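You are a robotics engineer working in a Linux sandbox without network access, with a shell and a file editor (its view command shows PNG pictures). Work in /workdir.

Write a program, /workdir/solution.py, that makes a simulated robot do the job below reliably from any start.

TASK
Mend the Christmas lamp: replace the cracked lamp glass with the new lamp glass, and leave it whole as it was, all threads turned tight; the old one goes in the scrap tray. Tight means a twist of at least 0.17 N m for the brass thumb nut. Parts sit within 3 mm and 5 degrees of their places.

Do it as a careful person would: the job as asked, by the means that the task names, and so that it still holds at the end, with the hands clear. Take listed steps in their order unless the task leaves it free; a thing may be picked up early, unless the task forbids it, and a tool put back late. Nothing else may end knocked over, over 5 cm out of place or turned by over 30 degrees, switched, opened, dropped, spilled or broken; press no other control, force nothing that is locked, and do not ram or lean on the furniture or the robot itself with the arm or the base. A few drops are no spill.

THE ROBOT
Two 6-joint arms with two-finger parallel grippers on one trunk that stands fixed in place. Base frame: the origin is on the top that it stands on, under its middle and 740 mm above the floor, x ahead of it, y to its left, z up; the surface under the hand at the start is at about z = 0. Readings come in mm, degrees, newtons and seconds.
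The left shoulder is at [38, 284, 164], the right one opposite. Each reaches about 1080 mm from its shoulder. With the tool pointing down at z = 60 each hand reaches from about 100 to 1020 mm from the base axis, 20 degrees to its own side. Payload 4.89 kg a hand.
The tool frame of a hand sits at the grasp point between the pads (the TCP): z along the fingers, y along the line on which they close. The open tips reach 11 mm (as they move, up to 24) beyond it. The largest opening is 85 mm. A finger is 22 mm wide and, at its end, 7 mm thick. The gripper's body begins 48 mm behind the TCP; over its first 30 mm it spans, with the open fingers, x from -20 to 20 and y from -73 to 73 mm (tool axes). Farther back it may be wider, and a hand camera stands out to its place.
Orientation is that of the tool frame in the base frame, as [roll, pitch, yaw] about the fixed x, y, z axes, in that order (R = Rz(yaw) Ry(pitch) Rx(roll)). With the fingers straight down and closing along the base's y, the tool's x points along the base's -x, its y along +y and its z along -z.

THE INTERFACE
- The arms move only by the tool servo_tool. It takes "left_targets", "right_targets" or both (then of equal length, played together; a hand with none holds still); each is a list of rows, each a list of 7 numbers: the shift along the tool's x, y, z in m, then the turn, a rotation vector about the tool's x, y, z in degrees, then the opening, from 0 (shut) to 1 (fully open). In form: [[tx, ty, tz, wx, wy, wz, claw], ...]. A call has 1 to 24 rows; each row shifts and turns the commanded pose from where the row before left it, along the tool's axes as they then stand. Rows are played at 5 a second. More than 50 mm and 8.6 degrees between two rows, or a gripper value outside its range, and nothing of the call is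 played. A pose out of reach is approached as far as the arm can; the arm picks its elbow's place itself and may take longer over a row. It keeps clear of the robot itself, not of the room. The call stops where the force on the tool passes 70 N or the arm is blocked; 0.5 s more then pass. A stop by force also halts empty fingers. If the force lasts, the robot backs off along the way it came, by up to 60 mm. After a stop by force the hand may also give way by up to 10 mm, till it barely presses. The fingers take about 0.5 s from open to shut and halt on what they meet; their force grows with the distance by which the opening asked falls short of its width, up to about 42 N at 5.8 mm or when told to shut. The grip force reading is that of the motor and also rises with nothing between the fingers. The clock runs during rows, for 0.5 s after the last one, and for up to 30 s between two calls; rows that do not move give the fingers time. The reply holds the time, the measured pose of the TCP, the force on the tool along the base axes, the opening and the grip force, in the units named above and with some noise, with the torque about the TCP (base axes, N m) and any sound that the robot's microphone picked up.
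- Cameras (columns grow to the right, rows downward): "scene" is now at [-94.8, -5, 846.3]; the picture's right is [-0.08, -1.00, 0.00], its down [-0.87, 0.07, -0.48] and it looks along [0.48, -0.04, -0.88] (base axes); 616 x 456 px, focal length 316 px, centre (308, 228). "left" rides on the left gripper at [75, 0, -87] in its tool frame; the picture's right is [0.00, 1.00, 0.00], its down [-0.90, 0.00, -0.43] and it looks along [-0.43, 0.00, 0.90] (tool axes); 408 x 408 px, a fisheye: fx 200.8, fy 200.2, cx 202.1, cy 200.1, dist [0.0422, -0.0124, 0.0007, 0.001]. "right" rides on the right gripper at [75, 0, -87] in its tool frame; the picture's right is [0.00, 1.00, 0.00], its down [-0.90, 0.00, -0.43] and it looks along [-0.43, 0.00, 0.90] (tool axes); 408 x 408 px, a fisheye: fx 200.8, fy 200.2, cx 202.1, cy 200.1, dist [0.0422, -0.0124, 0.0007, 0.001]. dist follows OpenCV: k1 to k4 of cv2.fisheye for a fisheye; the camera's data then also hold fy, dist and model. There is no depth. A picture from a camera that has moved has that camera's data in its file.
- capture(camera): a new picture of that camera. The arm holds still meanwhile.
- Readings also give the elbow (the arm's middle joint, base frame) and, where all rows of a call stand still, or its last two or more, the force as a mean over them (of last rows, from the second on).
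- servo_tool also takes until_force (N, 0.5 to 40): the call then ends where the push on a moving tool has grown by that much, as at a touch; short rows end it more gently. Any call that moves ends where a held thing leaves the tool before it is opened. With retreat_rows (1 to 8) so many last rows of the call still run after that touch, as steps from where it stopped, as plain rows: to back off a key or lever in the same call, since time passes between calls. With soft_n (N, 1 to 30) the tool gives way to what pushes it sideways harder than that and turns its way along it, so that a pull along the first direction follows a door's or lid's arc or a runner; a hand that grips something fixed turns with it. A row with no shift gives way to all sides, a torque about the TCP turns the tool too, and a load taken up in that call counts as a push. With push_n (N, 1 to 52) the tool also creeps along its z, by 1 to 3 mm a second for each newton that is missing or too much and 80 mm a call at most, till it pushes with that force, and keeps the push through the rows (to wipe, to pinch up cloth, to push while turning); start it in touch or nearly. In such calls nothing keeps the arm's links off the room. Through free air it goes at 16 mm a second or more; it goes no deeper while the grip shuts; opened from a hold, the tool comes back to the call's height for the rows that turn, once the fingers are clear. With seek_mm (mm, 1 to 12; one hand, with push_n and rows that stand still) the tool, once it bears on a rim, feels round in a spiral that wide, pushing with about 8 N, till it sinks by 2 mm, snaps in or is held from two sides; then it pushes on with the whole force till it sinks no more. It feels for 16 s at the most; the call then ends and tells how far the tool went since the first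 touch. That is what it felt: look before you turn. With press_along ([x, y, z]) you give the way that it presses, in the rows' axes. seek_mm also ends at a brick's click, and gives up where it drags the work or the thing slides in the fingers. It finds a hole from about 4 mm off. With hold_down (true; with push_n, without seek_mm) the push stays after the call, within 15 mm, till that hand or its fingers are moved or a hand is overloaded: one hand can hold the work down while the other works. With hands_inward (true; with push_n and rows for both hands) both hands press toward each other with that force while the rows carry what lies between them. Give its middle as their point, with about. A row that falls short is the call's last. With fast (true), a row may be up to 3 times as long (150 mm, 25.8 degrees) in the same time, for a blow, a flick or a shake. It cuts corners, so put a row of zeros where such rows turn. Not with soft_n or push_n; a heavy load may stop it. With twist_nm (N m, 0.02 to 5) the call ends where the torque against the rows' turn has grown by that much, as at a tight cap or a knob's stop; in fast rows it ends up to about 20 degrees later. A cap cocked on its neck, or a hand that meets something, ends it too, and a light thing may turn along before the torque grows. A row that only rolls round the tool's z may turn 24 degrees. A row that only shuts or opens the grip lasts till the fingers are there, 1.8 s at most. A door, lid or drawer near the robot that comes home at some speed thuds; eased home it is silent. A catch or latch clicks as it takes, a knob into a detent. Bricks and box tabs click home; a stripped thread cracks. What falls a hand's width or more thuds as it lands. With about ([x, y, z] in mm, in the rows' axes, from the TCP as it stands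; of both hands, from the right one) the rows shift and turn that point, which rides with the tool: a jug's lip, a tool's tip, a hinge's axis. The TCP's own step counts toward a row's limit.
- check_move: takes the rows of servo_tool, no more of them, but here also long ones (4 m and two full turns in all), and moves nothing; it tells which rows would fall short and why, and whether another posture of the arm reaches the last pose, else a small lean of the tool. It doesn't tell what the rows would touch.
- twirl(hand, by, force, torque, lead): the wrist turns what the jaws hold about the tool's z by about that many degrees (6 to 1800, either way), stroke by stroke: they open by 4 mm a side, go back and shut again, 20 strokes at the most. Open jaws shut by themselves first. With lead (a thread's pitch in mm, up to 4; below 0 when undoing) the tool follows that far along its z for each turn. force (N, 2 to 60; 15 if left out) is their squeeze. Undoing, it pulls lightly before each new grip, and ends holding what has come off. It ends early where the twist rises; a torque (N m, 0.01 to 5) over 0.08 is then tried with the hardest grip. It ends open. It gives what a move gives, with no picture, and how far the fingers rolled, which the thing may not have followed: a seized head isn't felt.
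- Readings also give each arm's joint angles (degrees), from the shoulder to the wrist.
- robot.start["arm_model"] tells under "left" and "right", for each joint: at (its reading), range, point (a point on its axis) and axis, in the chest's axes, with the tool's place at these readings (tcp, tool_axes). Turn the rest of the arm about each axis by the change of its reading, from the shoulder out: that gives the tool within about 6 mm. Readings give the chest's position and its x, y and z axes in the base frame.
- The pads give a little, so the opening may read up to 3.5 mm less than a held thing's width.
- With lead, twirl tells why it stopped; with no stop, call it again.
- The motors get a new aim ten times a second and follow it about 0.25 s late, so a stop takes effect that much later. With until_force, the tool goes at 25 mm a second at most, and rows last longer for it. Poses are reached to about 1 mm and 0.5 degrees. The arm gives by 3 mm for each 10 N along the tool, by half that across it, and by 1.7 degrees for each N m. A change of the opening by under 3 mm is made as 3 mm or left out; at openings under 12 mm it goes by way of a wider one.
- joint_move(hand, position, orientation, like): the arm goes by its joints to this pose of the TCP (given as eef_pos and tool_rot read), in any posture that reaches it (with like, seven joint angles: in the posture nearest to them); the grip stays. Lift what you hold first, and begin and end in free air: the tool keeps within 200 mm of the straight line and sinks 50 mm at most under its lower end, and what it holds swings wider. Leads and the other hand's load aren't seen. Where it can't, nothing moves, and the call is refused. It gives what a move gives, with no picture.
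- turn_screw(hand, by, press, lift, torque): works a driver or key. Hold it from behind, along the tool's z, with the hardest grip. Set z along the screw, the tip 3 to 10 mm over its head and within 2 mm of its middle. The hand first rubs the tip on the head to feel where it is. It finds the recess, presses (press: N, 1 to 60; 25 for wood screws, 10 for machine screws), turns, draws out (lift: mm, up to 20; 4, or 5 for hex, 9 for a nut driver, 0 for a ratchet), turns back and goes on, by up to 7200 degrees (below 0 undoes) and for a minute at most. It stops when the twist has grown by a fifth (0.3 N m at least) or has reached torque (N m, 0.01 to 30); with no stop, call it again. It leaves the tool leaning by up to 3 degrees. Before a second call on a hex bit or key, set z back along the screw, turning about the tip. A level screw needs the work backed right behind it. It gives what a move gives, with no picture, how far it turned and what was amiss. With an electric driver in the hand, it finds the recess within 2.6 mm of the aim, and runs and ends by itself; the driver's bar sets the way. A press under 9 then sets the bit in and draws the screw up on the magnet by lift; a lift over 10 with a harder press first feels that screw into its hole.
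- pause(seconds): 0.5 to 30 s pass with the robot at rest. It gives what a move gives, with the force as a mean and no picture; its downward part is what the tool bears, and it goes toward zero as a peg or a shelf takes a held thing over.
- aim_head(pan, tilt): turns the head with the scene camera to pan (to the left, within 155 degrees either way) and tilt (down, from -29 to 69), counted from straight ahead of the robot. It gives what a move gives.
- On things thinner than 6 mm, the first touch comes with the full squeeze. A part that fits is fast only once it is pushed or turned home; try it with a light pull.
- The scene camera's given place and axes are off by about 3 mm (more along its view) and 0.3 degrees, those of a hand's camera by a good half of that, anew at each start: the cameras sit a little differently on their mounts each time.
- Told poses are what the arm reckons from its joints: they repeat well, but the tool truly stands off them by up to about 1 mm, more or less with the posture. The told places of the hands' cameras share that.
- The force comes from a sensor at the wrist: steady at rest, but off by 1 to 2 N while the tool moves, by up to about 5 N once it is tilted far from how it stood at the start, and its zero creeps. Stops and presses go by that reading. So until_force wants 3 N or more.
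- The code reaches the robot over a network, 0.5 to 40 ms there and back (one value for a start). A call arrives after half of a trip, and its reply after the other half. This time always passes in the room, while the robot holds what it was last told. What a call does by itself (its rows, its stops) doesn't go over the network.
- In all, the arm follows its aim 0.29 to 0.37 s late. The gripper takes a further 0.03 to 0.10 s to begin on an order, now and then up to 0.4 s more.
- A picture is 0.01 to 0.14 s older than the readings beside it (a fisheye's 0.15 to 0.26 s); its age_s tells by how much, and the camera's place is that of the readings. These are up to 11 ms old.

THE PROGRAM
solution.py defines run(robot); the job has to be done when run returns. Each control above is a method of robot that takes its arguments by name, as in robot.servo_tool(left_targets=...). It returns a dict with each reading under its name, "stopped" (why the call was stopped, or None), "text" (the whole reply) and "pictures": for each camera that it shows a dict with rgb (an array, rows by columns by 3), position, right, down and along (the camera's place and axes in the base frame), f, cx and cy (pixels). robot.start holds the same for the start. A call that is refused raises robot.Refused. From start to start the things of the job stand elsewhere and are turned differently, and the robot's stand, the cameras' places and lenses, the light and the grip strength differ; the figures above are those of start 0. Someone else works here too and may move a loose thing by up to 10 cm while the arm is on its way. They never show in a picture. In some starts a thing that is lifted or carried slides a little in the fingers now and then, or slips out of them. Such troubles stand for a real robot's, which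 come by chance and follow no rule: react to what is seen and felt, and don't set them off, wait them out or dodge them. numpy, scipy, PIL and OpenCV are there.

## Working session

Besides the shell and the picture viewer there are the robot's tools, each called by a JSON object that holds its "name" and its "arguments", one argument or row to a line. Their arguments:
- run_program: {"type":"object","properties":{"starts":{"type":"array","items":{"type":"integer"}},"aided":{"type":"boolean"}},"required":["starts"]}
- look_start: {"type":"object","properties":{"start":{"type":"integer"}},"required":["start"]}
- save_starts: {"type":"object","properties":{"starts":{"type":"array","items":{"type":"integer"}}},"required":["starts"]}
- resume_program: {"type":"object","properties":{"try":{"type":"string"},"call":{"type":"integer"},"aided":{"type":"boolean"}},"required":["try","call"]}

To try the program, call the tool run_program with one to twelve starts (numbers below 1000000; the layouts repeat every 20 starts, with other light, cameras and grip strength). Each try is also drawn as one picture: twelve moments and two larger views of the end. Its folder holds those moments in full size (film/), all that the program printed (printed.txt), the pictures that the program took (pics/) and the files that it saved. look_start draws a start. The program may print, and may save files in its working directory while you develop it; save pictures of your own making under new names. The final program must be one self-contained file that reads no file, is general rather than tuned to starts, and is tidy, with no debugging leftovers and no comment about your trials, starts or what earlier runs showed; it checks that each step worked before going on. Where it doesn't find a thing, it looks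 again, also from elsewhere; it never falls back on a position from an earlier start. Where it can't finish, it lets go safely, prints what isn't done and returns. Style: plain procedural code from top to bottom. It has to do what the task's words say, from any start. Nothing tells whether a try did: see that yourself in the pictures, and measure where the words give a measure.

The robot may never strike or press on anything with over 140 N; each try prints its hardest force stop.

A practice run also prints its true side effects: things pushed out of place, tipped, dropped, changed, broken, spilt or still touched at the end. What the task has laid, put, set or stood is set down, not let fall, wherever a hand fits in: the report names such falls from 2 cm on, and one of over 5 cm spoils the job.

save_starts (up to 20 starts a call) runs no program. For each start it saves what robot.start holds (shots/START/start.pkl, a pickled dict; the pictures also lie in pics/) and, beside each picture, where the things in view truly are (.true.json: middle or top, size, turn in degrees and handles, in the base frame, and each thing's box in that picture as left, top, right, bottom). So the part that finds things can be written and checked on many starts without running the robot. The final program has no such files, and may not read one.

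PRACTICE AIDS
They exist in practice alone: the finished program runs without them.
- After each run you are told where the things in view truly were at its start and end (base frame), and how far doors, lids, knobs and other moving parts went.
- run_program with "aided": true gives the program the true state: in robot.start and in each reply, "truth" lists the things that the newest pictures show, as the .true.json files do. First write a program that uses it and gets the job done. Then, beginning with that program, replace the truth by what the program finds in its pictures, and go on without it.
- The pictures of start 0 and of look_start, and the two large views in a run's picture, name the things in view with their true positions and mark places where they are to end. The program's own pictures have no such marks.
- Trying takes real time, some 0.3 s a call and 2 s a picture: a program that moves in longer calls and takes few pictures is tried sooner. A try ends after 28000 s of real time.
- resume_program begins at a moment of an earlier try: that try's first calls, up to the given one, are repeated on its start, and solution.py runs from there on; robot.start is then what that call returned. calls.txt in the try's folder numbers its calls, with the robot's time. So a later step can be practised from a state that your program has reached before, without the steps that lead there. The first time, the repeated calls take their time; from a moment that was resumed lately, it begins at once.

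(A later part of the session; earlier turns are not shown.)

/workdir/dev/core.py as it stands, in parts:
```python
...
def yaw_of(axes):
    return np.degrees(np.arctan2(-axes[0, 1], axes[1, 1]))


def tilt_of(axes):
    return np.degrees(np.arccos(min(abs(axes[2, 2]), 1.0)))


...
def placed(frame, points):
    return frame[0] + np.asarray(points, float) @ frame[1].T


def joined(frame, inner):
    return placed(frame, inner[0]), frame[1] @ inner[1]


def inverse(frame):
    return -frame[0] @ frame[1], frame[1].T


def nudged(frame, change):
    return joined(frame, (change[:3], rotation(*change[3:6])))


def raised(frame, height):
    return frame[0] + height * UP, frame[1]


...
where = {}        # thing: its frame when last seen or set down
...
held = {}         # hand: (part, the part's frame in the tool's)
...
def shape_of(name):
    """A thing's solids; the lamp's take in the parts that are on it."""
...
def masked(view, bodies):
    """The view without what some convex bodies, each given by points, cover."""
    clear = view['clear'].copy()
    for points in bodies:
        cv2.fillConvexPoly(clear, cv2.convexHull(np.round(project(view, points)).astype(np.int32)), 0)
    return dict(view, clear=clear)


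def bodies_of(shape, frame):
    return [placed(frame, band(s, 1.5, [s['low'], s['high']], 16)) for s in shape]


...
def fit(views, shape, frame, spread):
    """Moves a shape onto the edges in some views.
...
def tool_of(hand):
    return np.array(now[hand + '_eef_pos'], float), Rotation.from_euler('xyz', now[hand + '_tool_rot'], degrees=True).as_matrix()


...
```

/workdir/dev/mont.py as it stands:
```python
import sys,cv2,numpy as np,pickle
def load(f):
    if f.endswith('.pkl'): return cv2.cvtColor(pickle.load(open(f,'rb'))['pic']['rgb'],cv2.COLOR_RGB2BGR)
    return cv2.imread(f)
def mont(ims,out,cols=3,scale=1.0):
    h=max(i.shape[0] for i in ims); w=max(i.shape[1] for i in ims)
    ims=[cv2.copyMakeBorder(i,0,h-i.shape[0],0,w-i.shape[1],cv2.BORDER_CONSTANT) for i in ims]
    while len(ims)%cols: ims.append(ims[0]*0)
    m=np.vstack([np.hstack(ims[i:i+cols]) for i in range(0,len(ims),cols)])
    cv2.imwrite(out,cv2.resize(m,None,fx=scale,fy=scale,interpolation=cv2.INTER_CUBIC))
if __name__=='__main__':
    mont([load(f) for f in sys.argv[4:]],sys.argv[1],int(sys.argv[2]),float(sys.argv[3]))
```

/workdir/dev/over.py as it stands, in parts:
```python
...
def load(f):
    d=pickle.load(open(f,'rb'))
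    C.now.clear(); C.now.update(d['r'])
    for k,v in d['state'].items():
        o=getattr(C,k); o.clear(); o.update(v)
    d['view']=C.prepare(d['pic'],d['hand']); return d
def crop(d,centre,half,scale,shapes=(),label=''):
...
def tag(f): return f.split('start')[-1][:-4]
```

View /workdir/pics/a.png

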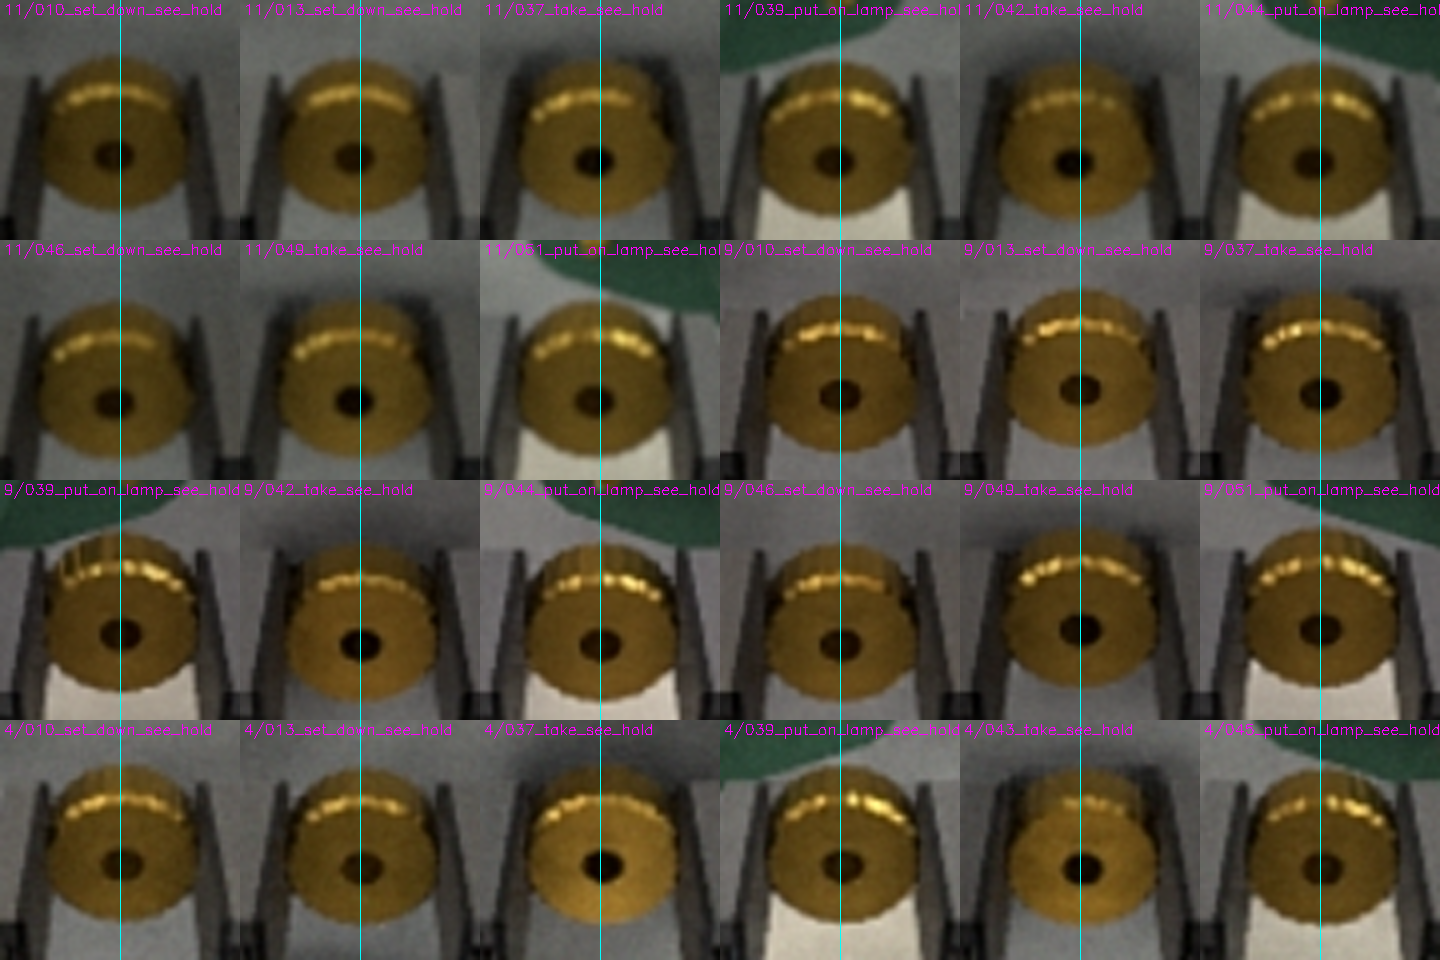

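```bash
cd /workdir && cat > dev/t5.py <<'E'
import sys; sys.path.insert(0,'dev')
from over import *
NOM=(np.array([75,0,-87.5]), np.array([[0,1,0],[-np.cos(np.radians(25.5)),0,-np.sin(np.radians(25.5))],[-np.sin(np.radians(25.5)),0,np.cos(np.radians(25.5))]]).T)
for s in (2,4,9,11):
  fs=sorted(glob.glob('runs/013_start%d/*.pkl'%s))
  for mode in ('pic','tool'):
    for k,h in ((0,'left'),(4,'right')):
      views=[]
      for f in fs[k:k+4]:
        d=load(f); v=d['view']
        if mode=='tool': v=dict(v,frame=C.joined(C.tool_of(h),NOM))
        views.append(v)
      shape=C.shape_of('lamp')
      fr,q,sh=C.fit(views,shape,C.where['lamp'],[5,5,0.2,0,0,3,2,2,2,0.2,0.2,0.2])
      singles=[C.fit([dict(v,frame=C.nudged(v['frame'],sh))],shape,fr,[5,5,0.3,0,0,5])[0] for v in views]
      print(s,mode,h.ljust(5),'lamp',fr[0],'q %.2f'%q,'mount',sh,'single sd',np.std([x[0] for x in singles],0),'%.2f'%np.std([C.yaw_of(x[1]) for x in singles]))
    out=[]
    for f in fs[8:]:
      if not any(t in f for t in ('unscrew_find','put_on_lamp_find','mend_find','take_see_hold','lamp_see_hold')): continue
      d=load(f); h=d['hand']
      if h!='right': continue
      v=d['view']
      v=dict(v,frame=C.nudged(C.joined(C.tool_of(h),NOM),sh)) if mode=='tool' else v
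      if 'see_hold' in f:
        name,hold=C.held[h]
        if 'nut' in name:
          f2,q,_=C.fit([v],C.NUT,C.joined(C.tool_of(h),hold),[3,3,0]); out.append('   hold %s'%C.placed(C.inverse(C.tool_of(h)),f2[0])[:2])
        continue
      if h in C.held: v=C.masked(v,C.bodies_of(C.shape_of(C.held[h][0]),C.joined(C.tool_of(h),C.held[h][1])))
      f2,q,_=C.fit([v],C.shape_of('lamp'),C.where['lamp'],[5,5,0.3,0,0,5])
      out.append('\n     %s %s yaw %.1f q %.2f posts %s %s'%(tag(f)[:22].ljust(22),f2[0],C.yaw_of(f2[1]),q,C.placed(f2,[-50,0,0])[:2],C.placed(f2,[50,0,0])[:2]))
    print(''.join(out))
E
python3 dev/t5.py
```

```text
2 pic left  lamp [265.45  29.61   8.53] q 0.88 mount [ 0.14  0.01 -1.4  -0.15  0.02 -0.22] single sd [0.04 0.06 0.04] 0.07
2 pic right lamp [265.05  30.9    8.  ] q 0.89 mount [ 0.85 -0.21 -1.86 -0.11  0.16  0.04] single sd [0.04 0.07 0.04] 0.06

     2/008_unscrew_find     [265.01  30.9    7.96] yaw 90.1 q 0.87 posts [265.14 -19.1 ] [264.89  80.9 ]
     2/011_unscrew_find     [264.94  30.64   7.89] yaw 90.1 q 0.86 posts [265.06 -19.36] [264.83  80.64]
     2/033_put_on_lamp_find [264.73  31.41   7.76] yaw 90.1 q 0.88 posts [264.79 -18.59] [264.67  81.41]   hold [ 0.5  -0.37]
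     2/038_put_on_lamp_find [264.78  32.08   7.87] yaw 90.0 q 0.77 posts [264.75 -17.92] [264.81  82.08]   hold [ 0.49 -0.36]   hold [ 1.71 -0.51]
     2/043_put_on_lamp_find [263.96  32.16   8.08] yaw 89.5 q 0.80 posts [263.51 -17.84] [264.42  82.16]   hold [ 0.42 -0.19]   hold [ 1.17 -0.37]
     2/050_put_on_lamp_find [264.04  32.15   8.19] yaw 89.6 q 0.81 posts [263.66 -17.85] [264.43  82.15]   hold [ 1.01 -0.07]
     2/052_mend_find        [263.53  31.96   8.15] yaw 90.1 q 0.84 posts [263.59 -18.04] [263.47  81.96]
2 tool left  lamp [265.48  29.99   8.53] q 0.88 mount [ 0.04 -0.11 -1.3  -0.12 -0.06  0.01] single sd [0.02 0.03 0.04] 0.08
2 tool right lamp [265.54  30.81   8.  ] q 0.90 mount [ 1.01 -0.14 -2.36 -0.13  0.08  0.15] single sd [0.02 0.04 0.08] 0.07

     2/008_unscrew_find     [265.51  30.75   8.07] yaw 90.0 q 0.87 posts [265.5  -19.25] [265.51  80.75]
     2/011_unscrew_find     [265.37  30.89   8.02] yaw 90.0 q 0.84 posts [265.4  -19.11] [265.34  80.89]
     2/033_put_on_lamp_find [265.01  31.15   7.76] yaw 90.0 q 0.88 posts [265.   -18.85] [265.02  81.15]   hold [ 0.66 -0.11]
     2/038_put_on_lamp_find [265.56  31.71   7.9 ] yaw 90.0 q 0.76 posts [265.52 -18.29] [265.6   81.71]   hold [ 0.77 -0.17]   hold [ 0.9  -0.18]
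     2/043_put_on_lamp_find [264.44  31.95   8.13] yaw 89.4 q 0.79 posts [263.92 -18.05] [264.97  81.95]   hold [ 0.87 -0.25]   hold [ 1.35 -0.16]
     2/050_put_on_lamp_find [264.34  32.06   8.26] yaw 89.5 q 0.79 posts [263.87 -17.94] [264.81  82.06]   hold [1.35 0.08]
     2/052_mend_find        [263.97  31.85   8.13] yaw 90.0 q 0.84 posts [263.96 -18.15] [263.98  81.85]
4 pic left  lamp [265.76 -70.08   9.65] q 0.87 mount [ 2.15 -0.54  1.85 -0.    0.08 -0.09] single sd [0.05 0.02 0.03] 0.03
4 pic right lamp [264.97 -70.33   9.12] q 0.92 mount [-0.48  1.17 -1.   -0.15 -0.04  0.07] single sd [0.12 0.12 0.05] 0.05

     4/008_unscrew_find     [265.02 -70.28   9.16] yaw 89.9 q 0.88 posts [ 264.92 -120.28] [265.12 -20.28]
     4/011_unscrew_find     [264.77 -70.29   9.16] yaw 90.0 q 0.84 posts [ 264.73 -120.29] [264.81 -20.29]
     4/033_put_on_lamp_find [264.79 -70.58   8.95] yaw 89.9 q 0.90 posts [ 264.69 -120.58] [264.88 -20.58]   hold [-0.02 -0.41]
     4/038_put_on_lamp_find [264.9  -70.08   9.01] yaw 89.8 q 0.85 posts [ 264.77 -120.08] [265.04 -20.09]   hold [-0.18  0.04]   hold [-0.68 -0.81]
     4/044_put_on_lamp_find [264.88 -70.5    9.15] yaw 89.8 q 0.87 posts [ 264.67 -120.5 ] [265.09 -20.5 ]   hold [-0.64  0.71]   hold [-0.99  0.06]
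     4/051_put_on_lamp_find [264.53 -70.23   9.34] yaw 89.8 q 0.83 posts [ 264.33 -120.23] [264.74 -20.23]   hold [-0.74  0.33]
     4/053_mend_find        [264.69 -70.44   9.32] yaw 89.6 q 0.87 posts [ 264.33 -120.44] [265.06 -20.44]
4 tool left  lamp [265.09 -69.99   9.65] q 0.87 mount [ 2.33 -0.48  1.84  0.04 -0.02 -0.02] single sd [0.05 0.14 0.04] 0.05
4 tool right lamp [265.11 -69.86   9.12] q 0.92 mount [-0.67  1.35 -1.09 -0.11  0.02 -0.08] single sd [0.08 0.09 0.09] 0.05

     4/008_unscrew_find     [265.01 -69.93   9.09] yaw 90.0 q 0.90 posts [ 265.05 -119.93] [264.98 -19.93]
     4/011_unscrew_find     [265.27 -70.19   9.12] yaw 90.1 q 0.84 posts [ 265.4  -120.19] [265.15 -20.19]
     4/033_put_on_lamp_find [265.05 -70.24   8.93] yaw 90.1 q 0.90 posts [ 265.1  -120.24] [265.   -20.24]   hold [ 0.1  -0.21]
     4/038_put_on_lamp_find [265.01 -69.48   8.99] yaw 90.0 q 0.85 posts [ 264.99 -119.48] [265.03 -19.48]   hold [ 0.12 -0.36]   hold [-0.66 -0.17]
     4/044_put_on_lamp_find [264.76 -69.86   9.1 ] yaw 90.0 q 0.86 posts [ 264.73 -119.86] [264.78 -19.86]   hold [-0.58 -0.09]   hold [-0.32 -0.24]
     4/051_put_on_lamp_find [265.04 -69.84   9.29] yaw 89.8 q 0.85 posts [ 264.91 -119.84] [265.18 -19.84]   hold [-0.32 -0.15]
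     4/053_mend_find        [264.94 -70.21   9.37] yaw 89.8 q 0.87 posts [ 264.74 -120.21] [265.14 -20.21]
9 pic left  lamp [263.83 -70.65   8.95] q 0.90 mount [ 1.72 -1.44 -0.68  0.17 -0.03 -0.06] single sd [0.02 0.03 0.03] 0.04
9 pic right lamp [264.35 -69.44   9.34] q 0.92 mount [-0.41  0.49  0.86 -0.05  0.17 -0.09] single sd [0.07 0.12 0.05] 0.06

     9/008_unscrew_find     [264.38 -69.6    9.42] yaw 90.2 q 0.92 posts [ 264.57 -119.6 ] [264.2 -19.6]
     9/011_unscrew_find     [264.18 -69.25   9.35] yaw 90.0 q 0.84 posts [ 264.16 -119.25] [264.2  -19.25]
     9/033_put_on_lamp_find [263.77 -68.85   9.12] yaw 90.4 q 0.92 posts [ 264.1  -118.85] [263.43 -18.85]   hold [-0.7  0.1]
     9/038_put_on_lamp_find [264.11 -68.35   9.17] yaw 90.3 q 0.79 posts [ 264.39 -118.35] [263.82 -18.36]   hold [-0.86 -0.32]   hold [-1.14 -0.06]
     9/043_put_on_lamp_find [263.64 -69.34   9.3 ] yaw 89.8 q 0.80 posts [ 263.47 -119.34] [263.81 -19.34]   hold [-2.52 -0.1 ]   hold [0.19 0.07]
     9/050_put_on_lamp_find [263.64 -69.29   9.47] yaw 89.8 q 0.83 posts [ 263.44 -119.29] [263.83 -19.29]   hold [ 0.14 -0.01]
     9/052_mend_find        [262.59 -68.96   9.45] yaw 90.8 q 0.84 posts [ 263.33 -118.95] [261.85 -18.96]
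9 tool left  lamp [264.13 -69.94   8.95] q 0.89 mount [ 1.42 -1.8  -0.7   0.13  0.07 -0.21] single sd [0.12 0.05 0.04] 0.07
9 tool right lamp [265.26 -69.56   9.34] q 0.91 mount [-0.51  0.63  0.59 -0.02  0.19 -0.07] single sd [0.09 0.06 0.07] 0.08

     9/008_unscrew_find     [265.23 -69.66   9.34] yaw 90.2 q 0.92 posts [ 265.39 -119.66] [265.06 -19.66]
     9/011_unscrew_find     [265.22 -69.45   9.35] yaw 90.0 q 0.83 posts [ 265.25 -119.45] [265.19 -19.45]
     9/033_put_on_lamp_find [264.98 -69.2    9.12] yaw 90.3 q 0.95 posts [ 265.27 -119.2 ] [264.7 -19.2]   hold [0.15 0.07]
     9/038_put_on_lamp_find [264.62 -68.54   9.14] yaw 90.3 q 0.79 posts [ 264.91 -118.54] [264.33 -18.54]   hold [0.03 0.01]   hold [-1.86 -0.05]
     9/043_put_on_lamp_find [264.5  -69.7    9.32] yaw 89.8 q 0.82 posts [ 264.31 -119.7 ] [264.69 -19.7 ]   hold [-1.85 -0.06]   hold [1.22 0.05]
     9/050_put_on_lamp_find [264.77 -69.56   9.41] yaw 89.7 q 0.83 posts [ 264.53 -119.56] [265.01 -19.56]   hold [1.22 0.12]
     9/052_mend_find        [263.7  -69.33   9.41] yaw 90.8 q 0.85 posts [ 264.42 -119.33] [262.98 -19.34]
11 pic left  lamp [264.16 -19.48   9.65] q 0.89 mount [ 0.37 -0.74  1.26  0.06  0.01  0.  ] single sd [0.08 0.08 0.02] 0.05
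11 pic right lamp [265.61 -18.5    9.52] q 0.90 mount [ 0.88 -0.32 -0.48  0.04  0.01 -0.16] single sd [0.14 0.07 0.04] 0.07

     11/008_unscrew_find    [265.34 -18.46   9.59] yaw 89.9 q 0.85 posts [265.29 -68.46] [265.39  31.54]
     11/011_unscrew_find    [265.3  -18.04   9.55] yaw 90.0 q 0.83 posts [265.27 -68.04] [265.33  31.96]
     11/033_put_on_lamp_fin [265.27 -17.     9.35] yaw 89.7 q 0.91 posts [265.01 -67.  ] [265.53  33.  ]   hold [-0.92 -0.59]
     11/038_put_on_lamp_fin [265.4  -16.9    9.44] yaw 89.5 q 0.81 posts [264.94 -66.9 ] [265.87  33.09]   hold [-0.77 -1.19]   hold [-0.1   0.74]
     11/043_put_on_lamp_fin [265.33 -17.49   9.61] yaw 89.0 q 0.81 posts [264.47 -67.48] [266.2   32.51]   hold [-0.77 -1.17]   hold [-0.42 -1.33]
     11/050_put_on_lamp_fin [265.19 -17.51   9.71] yaw 89.0 q 0.82 posts [264.29 -67.5 ] [266.09  32.49]   hold [-0.54 -1.28]
     11/052_mend_find       [264.68 -17.52   9.64] yaw 89.2 q 0.84 posts [263.98 -67.51] [265.38  32.48]
11 tool left  lamp [265.23 -19.91   9.65] q 0.89 mount [ 0.31 -0.84  1.7   0.1   0.    0.03] single sd [0.02 0.14 0.05] 0.06
11 tool right lamp [265.73 -19.38   9.52] q 0.90 mount [ 0.76 -0.01 -0.59  0.11  0.03 -0.16] single sd [0.07 0.1  0.03] 0.08

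     11/008_unscrew_find    [265.68 -19.42   9.49] yaw 90.1 q 0.84 posts [265.78 -69.42] [265.58  30.58]
     11/011_unscrew_find    [265.75 -19.1    9.48] yaw 90.1 q 0.83 posts [265.81 -69.1 ] [265.69  30.9 ]
     11/033_put_on_lamp_fin [265.06 -17.99   9.34] yaw 89.8 q 0.89 posts [264.85 -67.98] [265.26  32.01]   hold [-0.66 -0.02]
     11/038_put_on_lamp_fin [265.41 -18.05   9.39] yaw 89.5 q 0.82 posts [264.98 -68.05] [265.84  31.94]   hold [-0.66 -0.17]   hold [-0.68  0.01]
     11/043_put_on_lamp_fin [265.4  -18.34   9.61] yaw 89.1 q 0.82 posts [264.63 -68.33] [266.16  31.65]   hold [-0.72 -0.13]   hold [-0.55 -0.17]
     11/050_put_on_lamp_fin [265.37 -18.41   9.69] yaw 89.0 q 0.83 posts [264.51 -68.41] [266.24  31.58]   hold [-0.48 -0.22]
     11/052_mend_find       [265.   -18.23   9.72] yaw 89.3 q 0.85 posts [264.38 -68.23] [265.62  31.76]
```

```bash
cd /workdir && python3 - <<'E'
import sys; sys.path.insert(0,'dev')
from over import *
ims=[]
for f in ['runs/013_start9/033*','runs/013_start9/038*','runs/013_start9/043*','runs/013_start2/038*']:
    f=glob.glob(f)[0]; d=load(f); h=d['hand']
    v=C.masked(d['view'],C.bodies_of(C.shape_of(C.held[h][0]),C.joined(C.tool_of(h),C.held[h][1]))); d['view']=v
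    f2,q,_=C.fit([v],C.shape_of('lamp'),C.where['lamp'],[5,5,0.3,0,0,5])
    ims.append(crop(d,f2[0]+[0,0,100],85,4.5,[(C.shape_of('lamp'),f2,(255,255,0))],tag(f))[110:-110])
mont(ims,'pics/a.png',2,1)
E
```

```text
(no output)
```

View /workdir/pics/a.png

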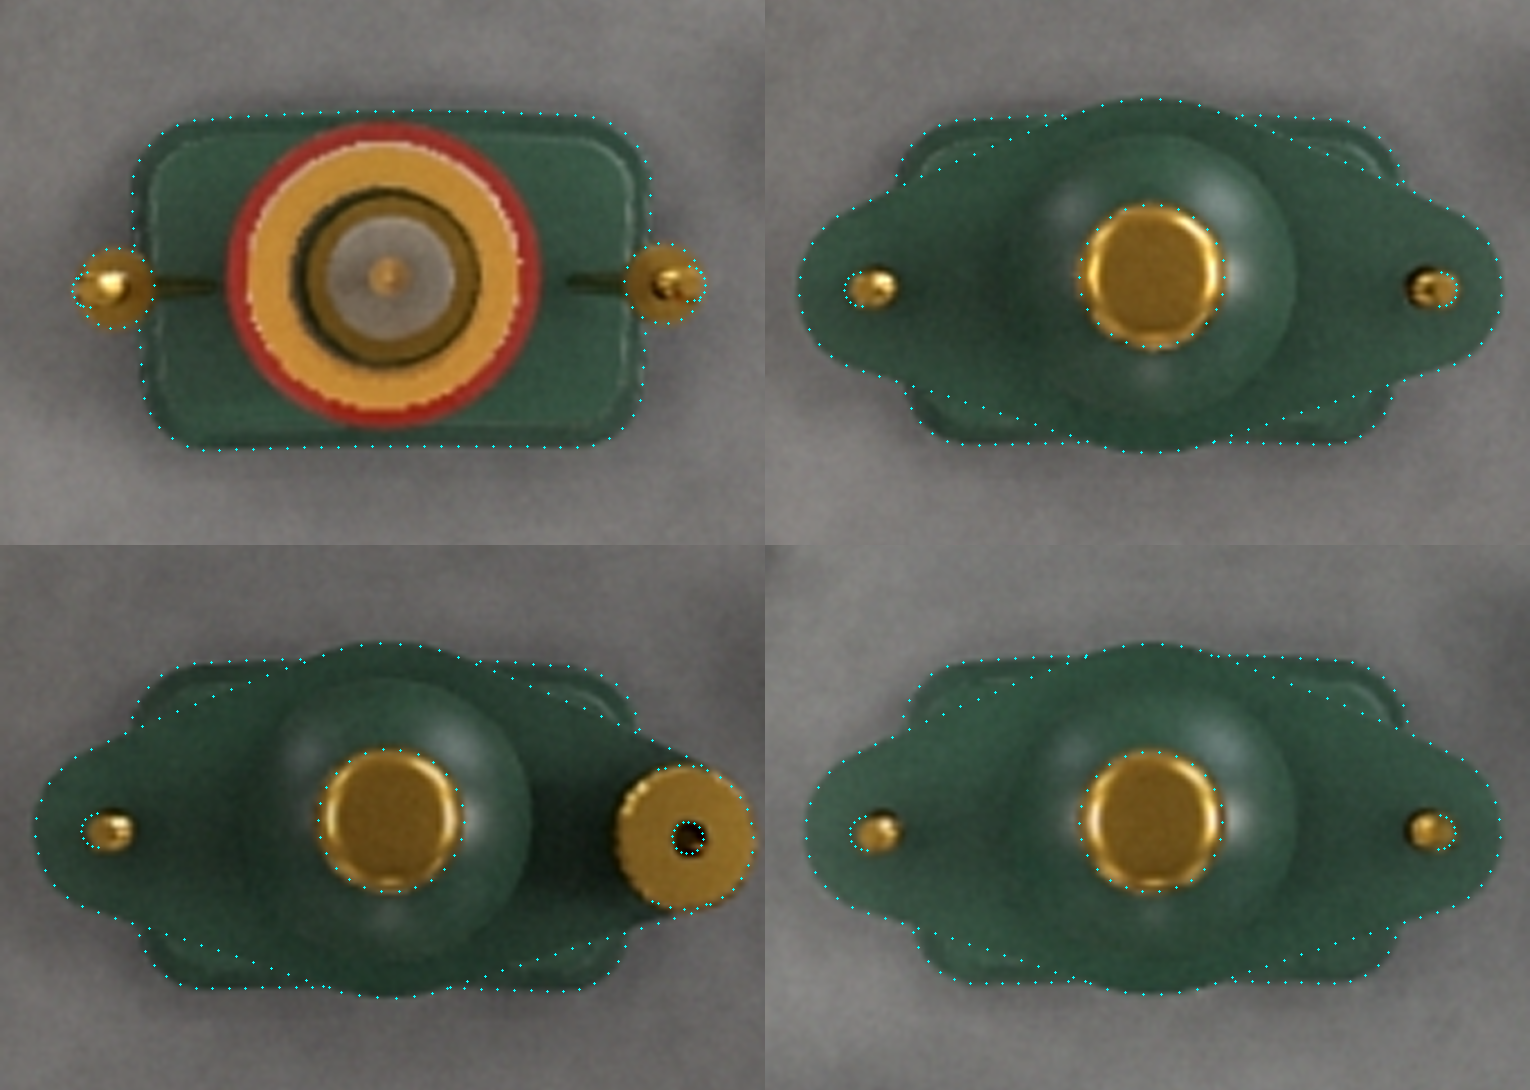

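```bash
cd /workdir && cat > dev/t6.py <<'E'
import sys; sys.path.insert(0,'dev')
from over import *
NOM=(np.array([75,0,-87.5]), np.array([[0,1,0],[-np.cos(np.radians(25.5)),0,-np.sin(np.radians(25.5))],[-np.sin(np.radians(25.5)),0,np.cos(np.radians(25.5))]]).T)
for s in (2,4,9,11):
    fs=sorted(glob.glob('runs/013_start%d/*.pkl'%s)); h='right'
    views=[]
    for f in fs[4:8]:
        d=load(f); views.append(dict(d['view'],frame=C.joined(C.tool_of(h),NOM)))
    fr,q,sh=C.fit(views,C.shape_of('lamp'),C.where['lamp'],[5,5,0.2,0,0,3,2,2,2,0.2,0.2,0.2])
    print(s,'cal',fr[0])
    for f in fs[8:]:
      if not any(t in f for t in ('unscrew_find','put_on_lamp_find','mend_find')): continue
      d=load(f); h=d['hand']
      if h!='right': continue
      v=dict(d['view'],frame=C.nudged(C.joined(C.tool_of(h),NOM),sh))
      if h in C.held: v=C.masked(v,C.bodies_of(C.shape_of(C.held[h][0]),C.joined(C.tool_of(h),C.held[h][1])))
      shape=C.shape_of('lamp'); n=len(C.FOOT)
      out=[]
      for shp in (shape, shape[:n]+[dict(x,edges='') for x in shape[n:]]):
        f2,q,_=C.fit([v],shp,C.where['lamp'],[5,5,0.3,0,0,5])
        out.append('%s yaw %.1f q %.2f'%(f2[0],C.yaw_of(f2[1]),q))
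      if 'roof' in C.fitted:
        f3,q,_=C.fit([v],C.ROOF,C.raised(f2,107),[3,3,3,3,3,3]); out.append('roof rel %s yaw %.1f tilt %.1f q %.2f'%(f3[0]-f2[0],C.yaw_of(f3[1])-C.yaw_of(f2[1]),C.tilt_of(f3[1]),q))
      print('   ',tag(f)[:22].ljust(22),' | '.join(out))
E
python3 dev/t6.py
```

```text
2 cal [265.54  30.81   8.  ]
    2/008_unscrew_find     [265.51  30.75   8.07] yaw 90.0 q 0.87 | [265.35  30.78   7.96] yaw 89.8 q 0.98 | roof rel [  0.22   0.4  107.93] yaw 0.1 tilt 0.5 q 0.64
    2/011_unscrew_find     [265.37  30.89   8.02] yaw 90.0 q 0.84 | [265.31  31.3    7.96] yaw 90.1 q 1.00 | roof rel [  0.19  -0.09 108.29] yaw -0.2 tilt 0.5 q 0.72
    2/033_put_on_lamp_find [265.01  31.15   7.76] yaw 90.0 q 0.88 | [265.01  31.15   7.76] yaw 90.0 q 0.88
    2/038_put_on_lamp_find [265.56  31.71   7.9 ] yaw 90.0 q 0.76 | [265.44  31.32   7.68] yaw 90.1 q 0.96 | roof rel [  0.23   0.49 108.04] yaw -0.3 tilt 0.2 q 0.68
    2/043_put_on_lamp_find [264.44  31.95   8.13] yaw 89.4 q 0.79 | [264.53  31.41   7.88] yaw 89.4 q 0.98 | roof rel [ -0.04   0.95 107.92] yaw 0.2 tilt 0.3 q 0.64
    2/050_put_on_lamp_find [264.34  32.06   8.26] yaw 89.5 q 0.79 | [264.34  31.66   8.04] yaw 89.2 q 1.00 | roof rel [ -0.02   0.82 107.76] yaw 0.3 tilt 0.2 q 0.63
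    2/052_mend_find        [263.97  31.85   8.13] yaw 90.0 q 0.84 | [264.06  32.11   8.16] yaw 90.0 q 0.98 | roof rel [ -0.03   0.81 107.14] yaw -0.1 tilt 0.8 q 0.57
4 cal [265.11 -69.86   9.12]
    4/008_unscrew_find     [265.01 -69.93   9.09] yaw 90.0 q 0.90 | [265.02 -69.67   9.11] yaw 89.9 q 1.00 | roof rel [  0.05   0.33 107.52] yaw 0.1 tilt 0.8 q 0.71
    4/011_unscrew_find     [265.27 -70.19   9.12] yaw 90.1 q 0.84 | [265.47 -69.83   9.13] yaw 90.0 q 1.00 | roof rel [ -0.13  -0.25 107.53] yaw 0.1 tilt 0.2 q 0.66
    4/033_put_on_lamp_find [265.05 -70.24   8.93] yaw 90.1 q 0.90 | [265.05 -70.24   8.93] yaw 90.1 q 0.90
    4/038_put_on_lamp_find [265.01 -69.48   8.99] yaw 90.0 q 0.85 | [264.94 -69.81   8.82] yaw 90.0 q 1.00 | roof rel [  0.12   0.41 108.03] yaw -0.0 tilt 0.2 q 0.79
    4/044_put_on_lamp_find [264.76 -69.86   9.1 ] yaw 90.0 q 0.86 | [264.6  -70.24   8.94] yaw 89.8 q 0.98 | roof rel [  0.25   0.75 107.42] yaw 0.0 tilt 0.1 q 0.69
    4/051_put_on_lamp_find [265.04 -69.84   9.29] yaw 89.8 q 0.85 | [264.93 -70.23   9.1 ] yaw 89.8 q 1.00 | roof rel [  0.13   0.7  107.6 ] yaw 0.1 tilt 0.2 q 0.66
    4/053_mend_find        [264.94 -70.21   9.37] yaw 89.8 q 0.87 | [264.88 -70.09   9.29] yaw 89.6 q 1.00 | roof rel [  0.05   0.68 107.43] yaw 0.2 tilt 0.9 q 0.67
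9 cal [265.26 -69.56   9.34]
    9/008_unscrew_find     [265.23 -69.66   9.34] yaw 90.2 q 0.92 | [265.12 -69.5    9.32] yaw 90.1 q 1.00 | roof rel [  0.17  -0.04 106.98] yaw -0.1 tilt 0.2 q 0.73
    9/011_unscrew_find     [265.22 -69.45   9.35] yaw 90.0 q 0.83 | [265.1  -69.09   9.34] yaw 90.1 q 0.95 | roof rel [  0.25  -0.3  107.47] yaw -0.2 tilt 0.1 q 0.66
    9/033_put_on_lamp_find [264.98 -69.2    9.12] yaw 90.3 q 0.95 | [264.98 -69.2    9.12] yaw 90.3 q 0.95
    9/038_put_on_lamp_find [264.62 -68.54   9.14] yaw 90.3 q 0.79 | [264.51 -68.94   9.  ] yaw 90.2 q 0.97 | roof rel [  0.23   0.46 107.52] yaw 0.3 tilt 0.4 q 0.69
    9/043_put_on_lamp_find [264.5  -69.7    9.32] yaw 89.8 q 0.82 | [264.34 -70.36   9.12] yaw 90.1 q 0.97 | roof rel [  0.46   1.12 107.38] yaw 0.0 tilt 0.5 q 0.68
    9/050_put_on_lamp_find [264.77 -69.56   9.41] yaw 89.7 q 0.83 | [264.61 -70.26   9.24] yaw 90.1 q 1.00 | roof rel [  0.43   1.12 107.15] yaw -0.1 tilt 0.4 q 0.69
    9/052_mend_find        [263.7  -69.33   9.41] yaw 90.8 q 0.85 | [263.18 -69.26   9.41] yaw 90.6 q 0.98 | roof rel [  0.87   1.03 107.37] yaw 0.3 tilt 0.7 q 0.68
11 cal [265.73 -19.38   9.52]
    11/008_unscrew_find    [265.68 -19.42   9.49] yaw 90.1 q 0.84 | [265.67 -19.41   9.47] yaw 90.2 q 1.00 | roof rel [  0.09   0.18 107.44] yaw -0.2 tilt 0.1 q 0.59
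    11/011_unscrew_find    [265.75 -19.1    9.48] yaw 90.1 q 0.83 | [265.7  -18.78   9.52] yaw 90.0 q 1.00 | roof rel [  0.13   0.01 107.8 ] yaw -0.2 tilt 0.3 q 0.65
    11/033_put_on_lamp_fin [265.06 -17.99   9.34] yaw 89.8 q 0.89 | [265.06 -17.99   9.34] yaw 89.8 q 0.89
    11/038_put_on_lamp_fin [265.41 -18.05   9.39] yaw 89.5 q 0.82 | [265.02 -18.19   9.25] yaw 89.8 q 0.99 | roof rel [  0.51   0.18 107.72] yaw -0.2 tilt 0.0 q 0.74
    11/043_put_on_lamp_fin [265.4  -18.34   9.61] yaw 89.1 q 0.82 | [265.02 -18.48   9.37] yaw 89.4 q 0.98 | roof rel [  0.64   0.37 107.77] yaw -0.2 tilt 0.3 q 0.67
    11/050_put_on_lamp_fin [265.37 -18.41   9.69] yaw 89.0 q 0.83 | [265.08 -18.61   9.53] yaw 89.4 q 0.98 | roof rel [  0.58   0.47 107.06] yaw -0.3 tilt 0.4 q 0.65
    11/052_mend_find       [265.   -18.23   9.72] yaw 89.3 q 0.85 | [264.75 -17.83   9.71] yaw 89.2 q 1.00 | roof rel [  0.79   0.05 107.39] yaw -0.0 tilt 0.4 q 0.64
```

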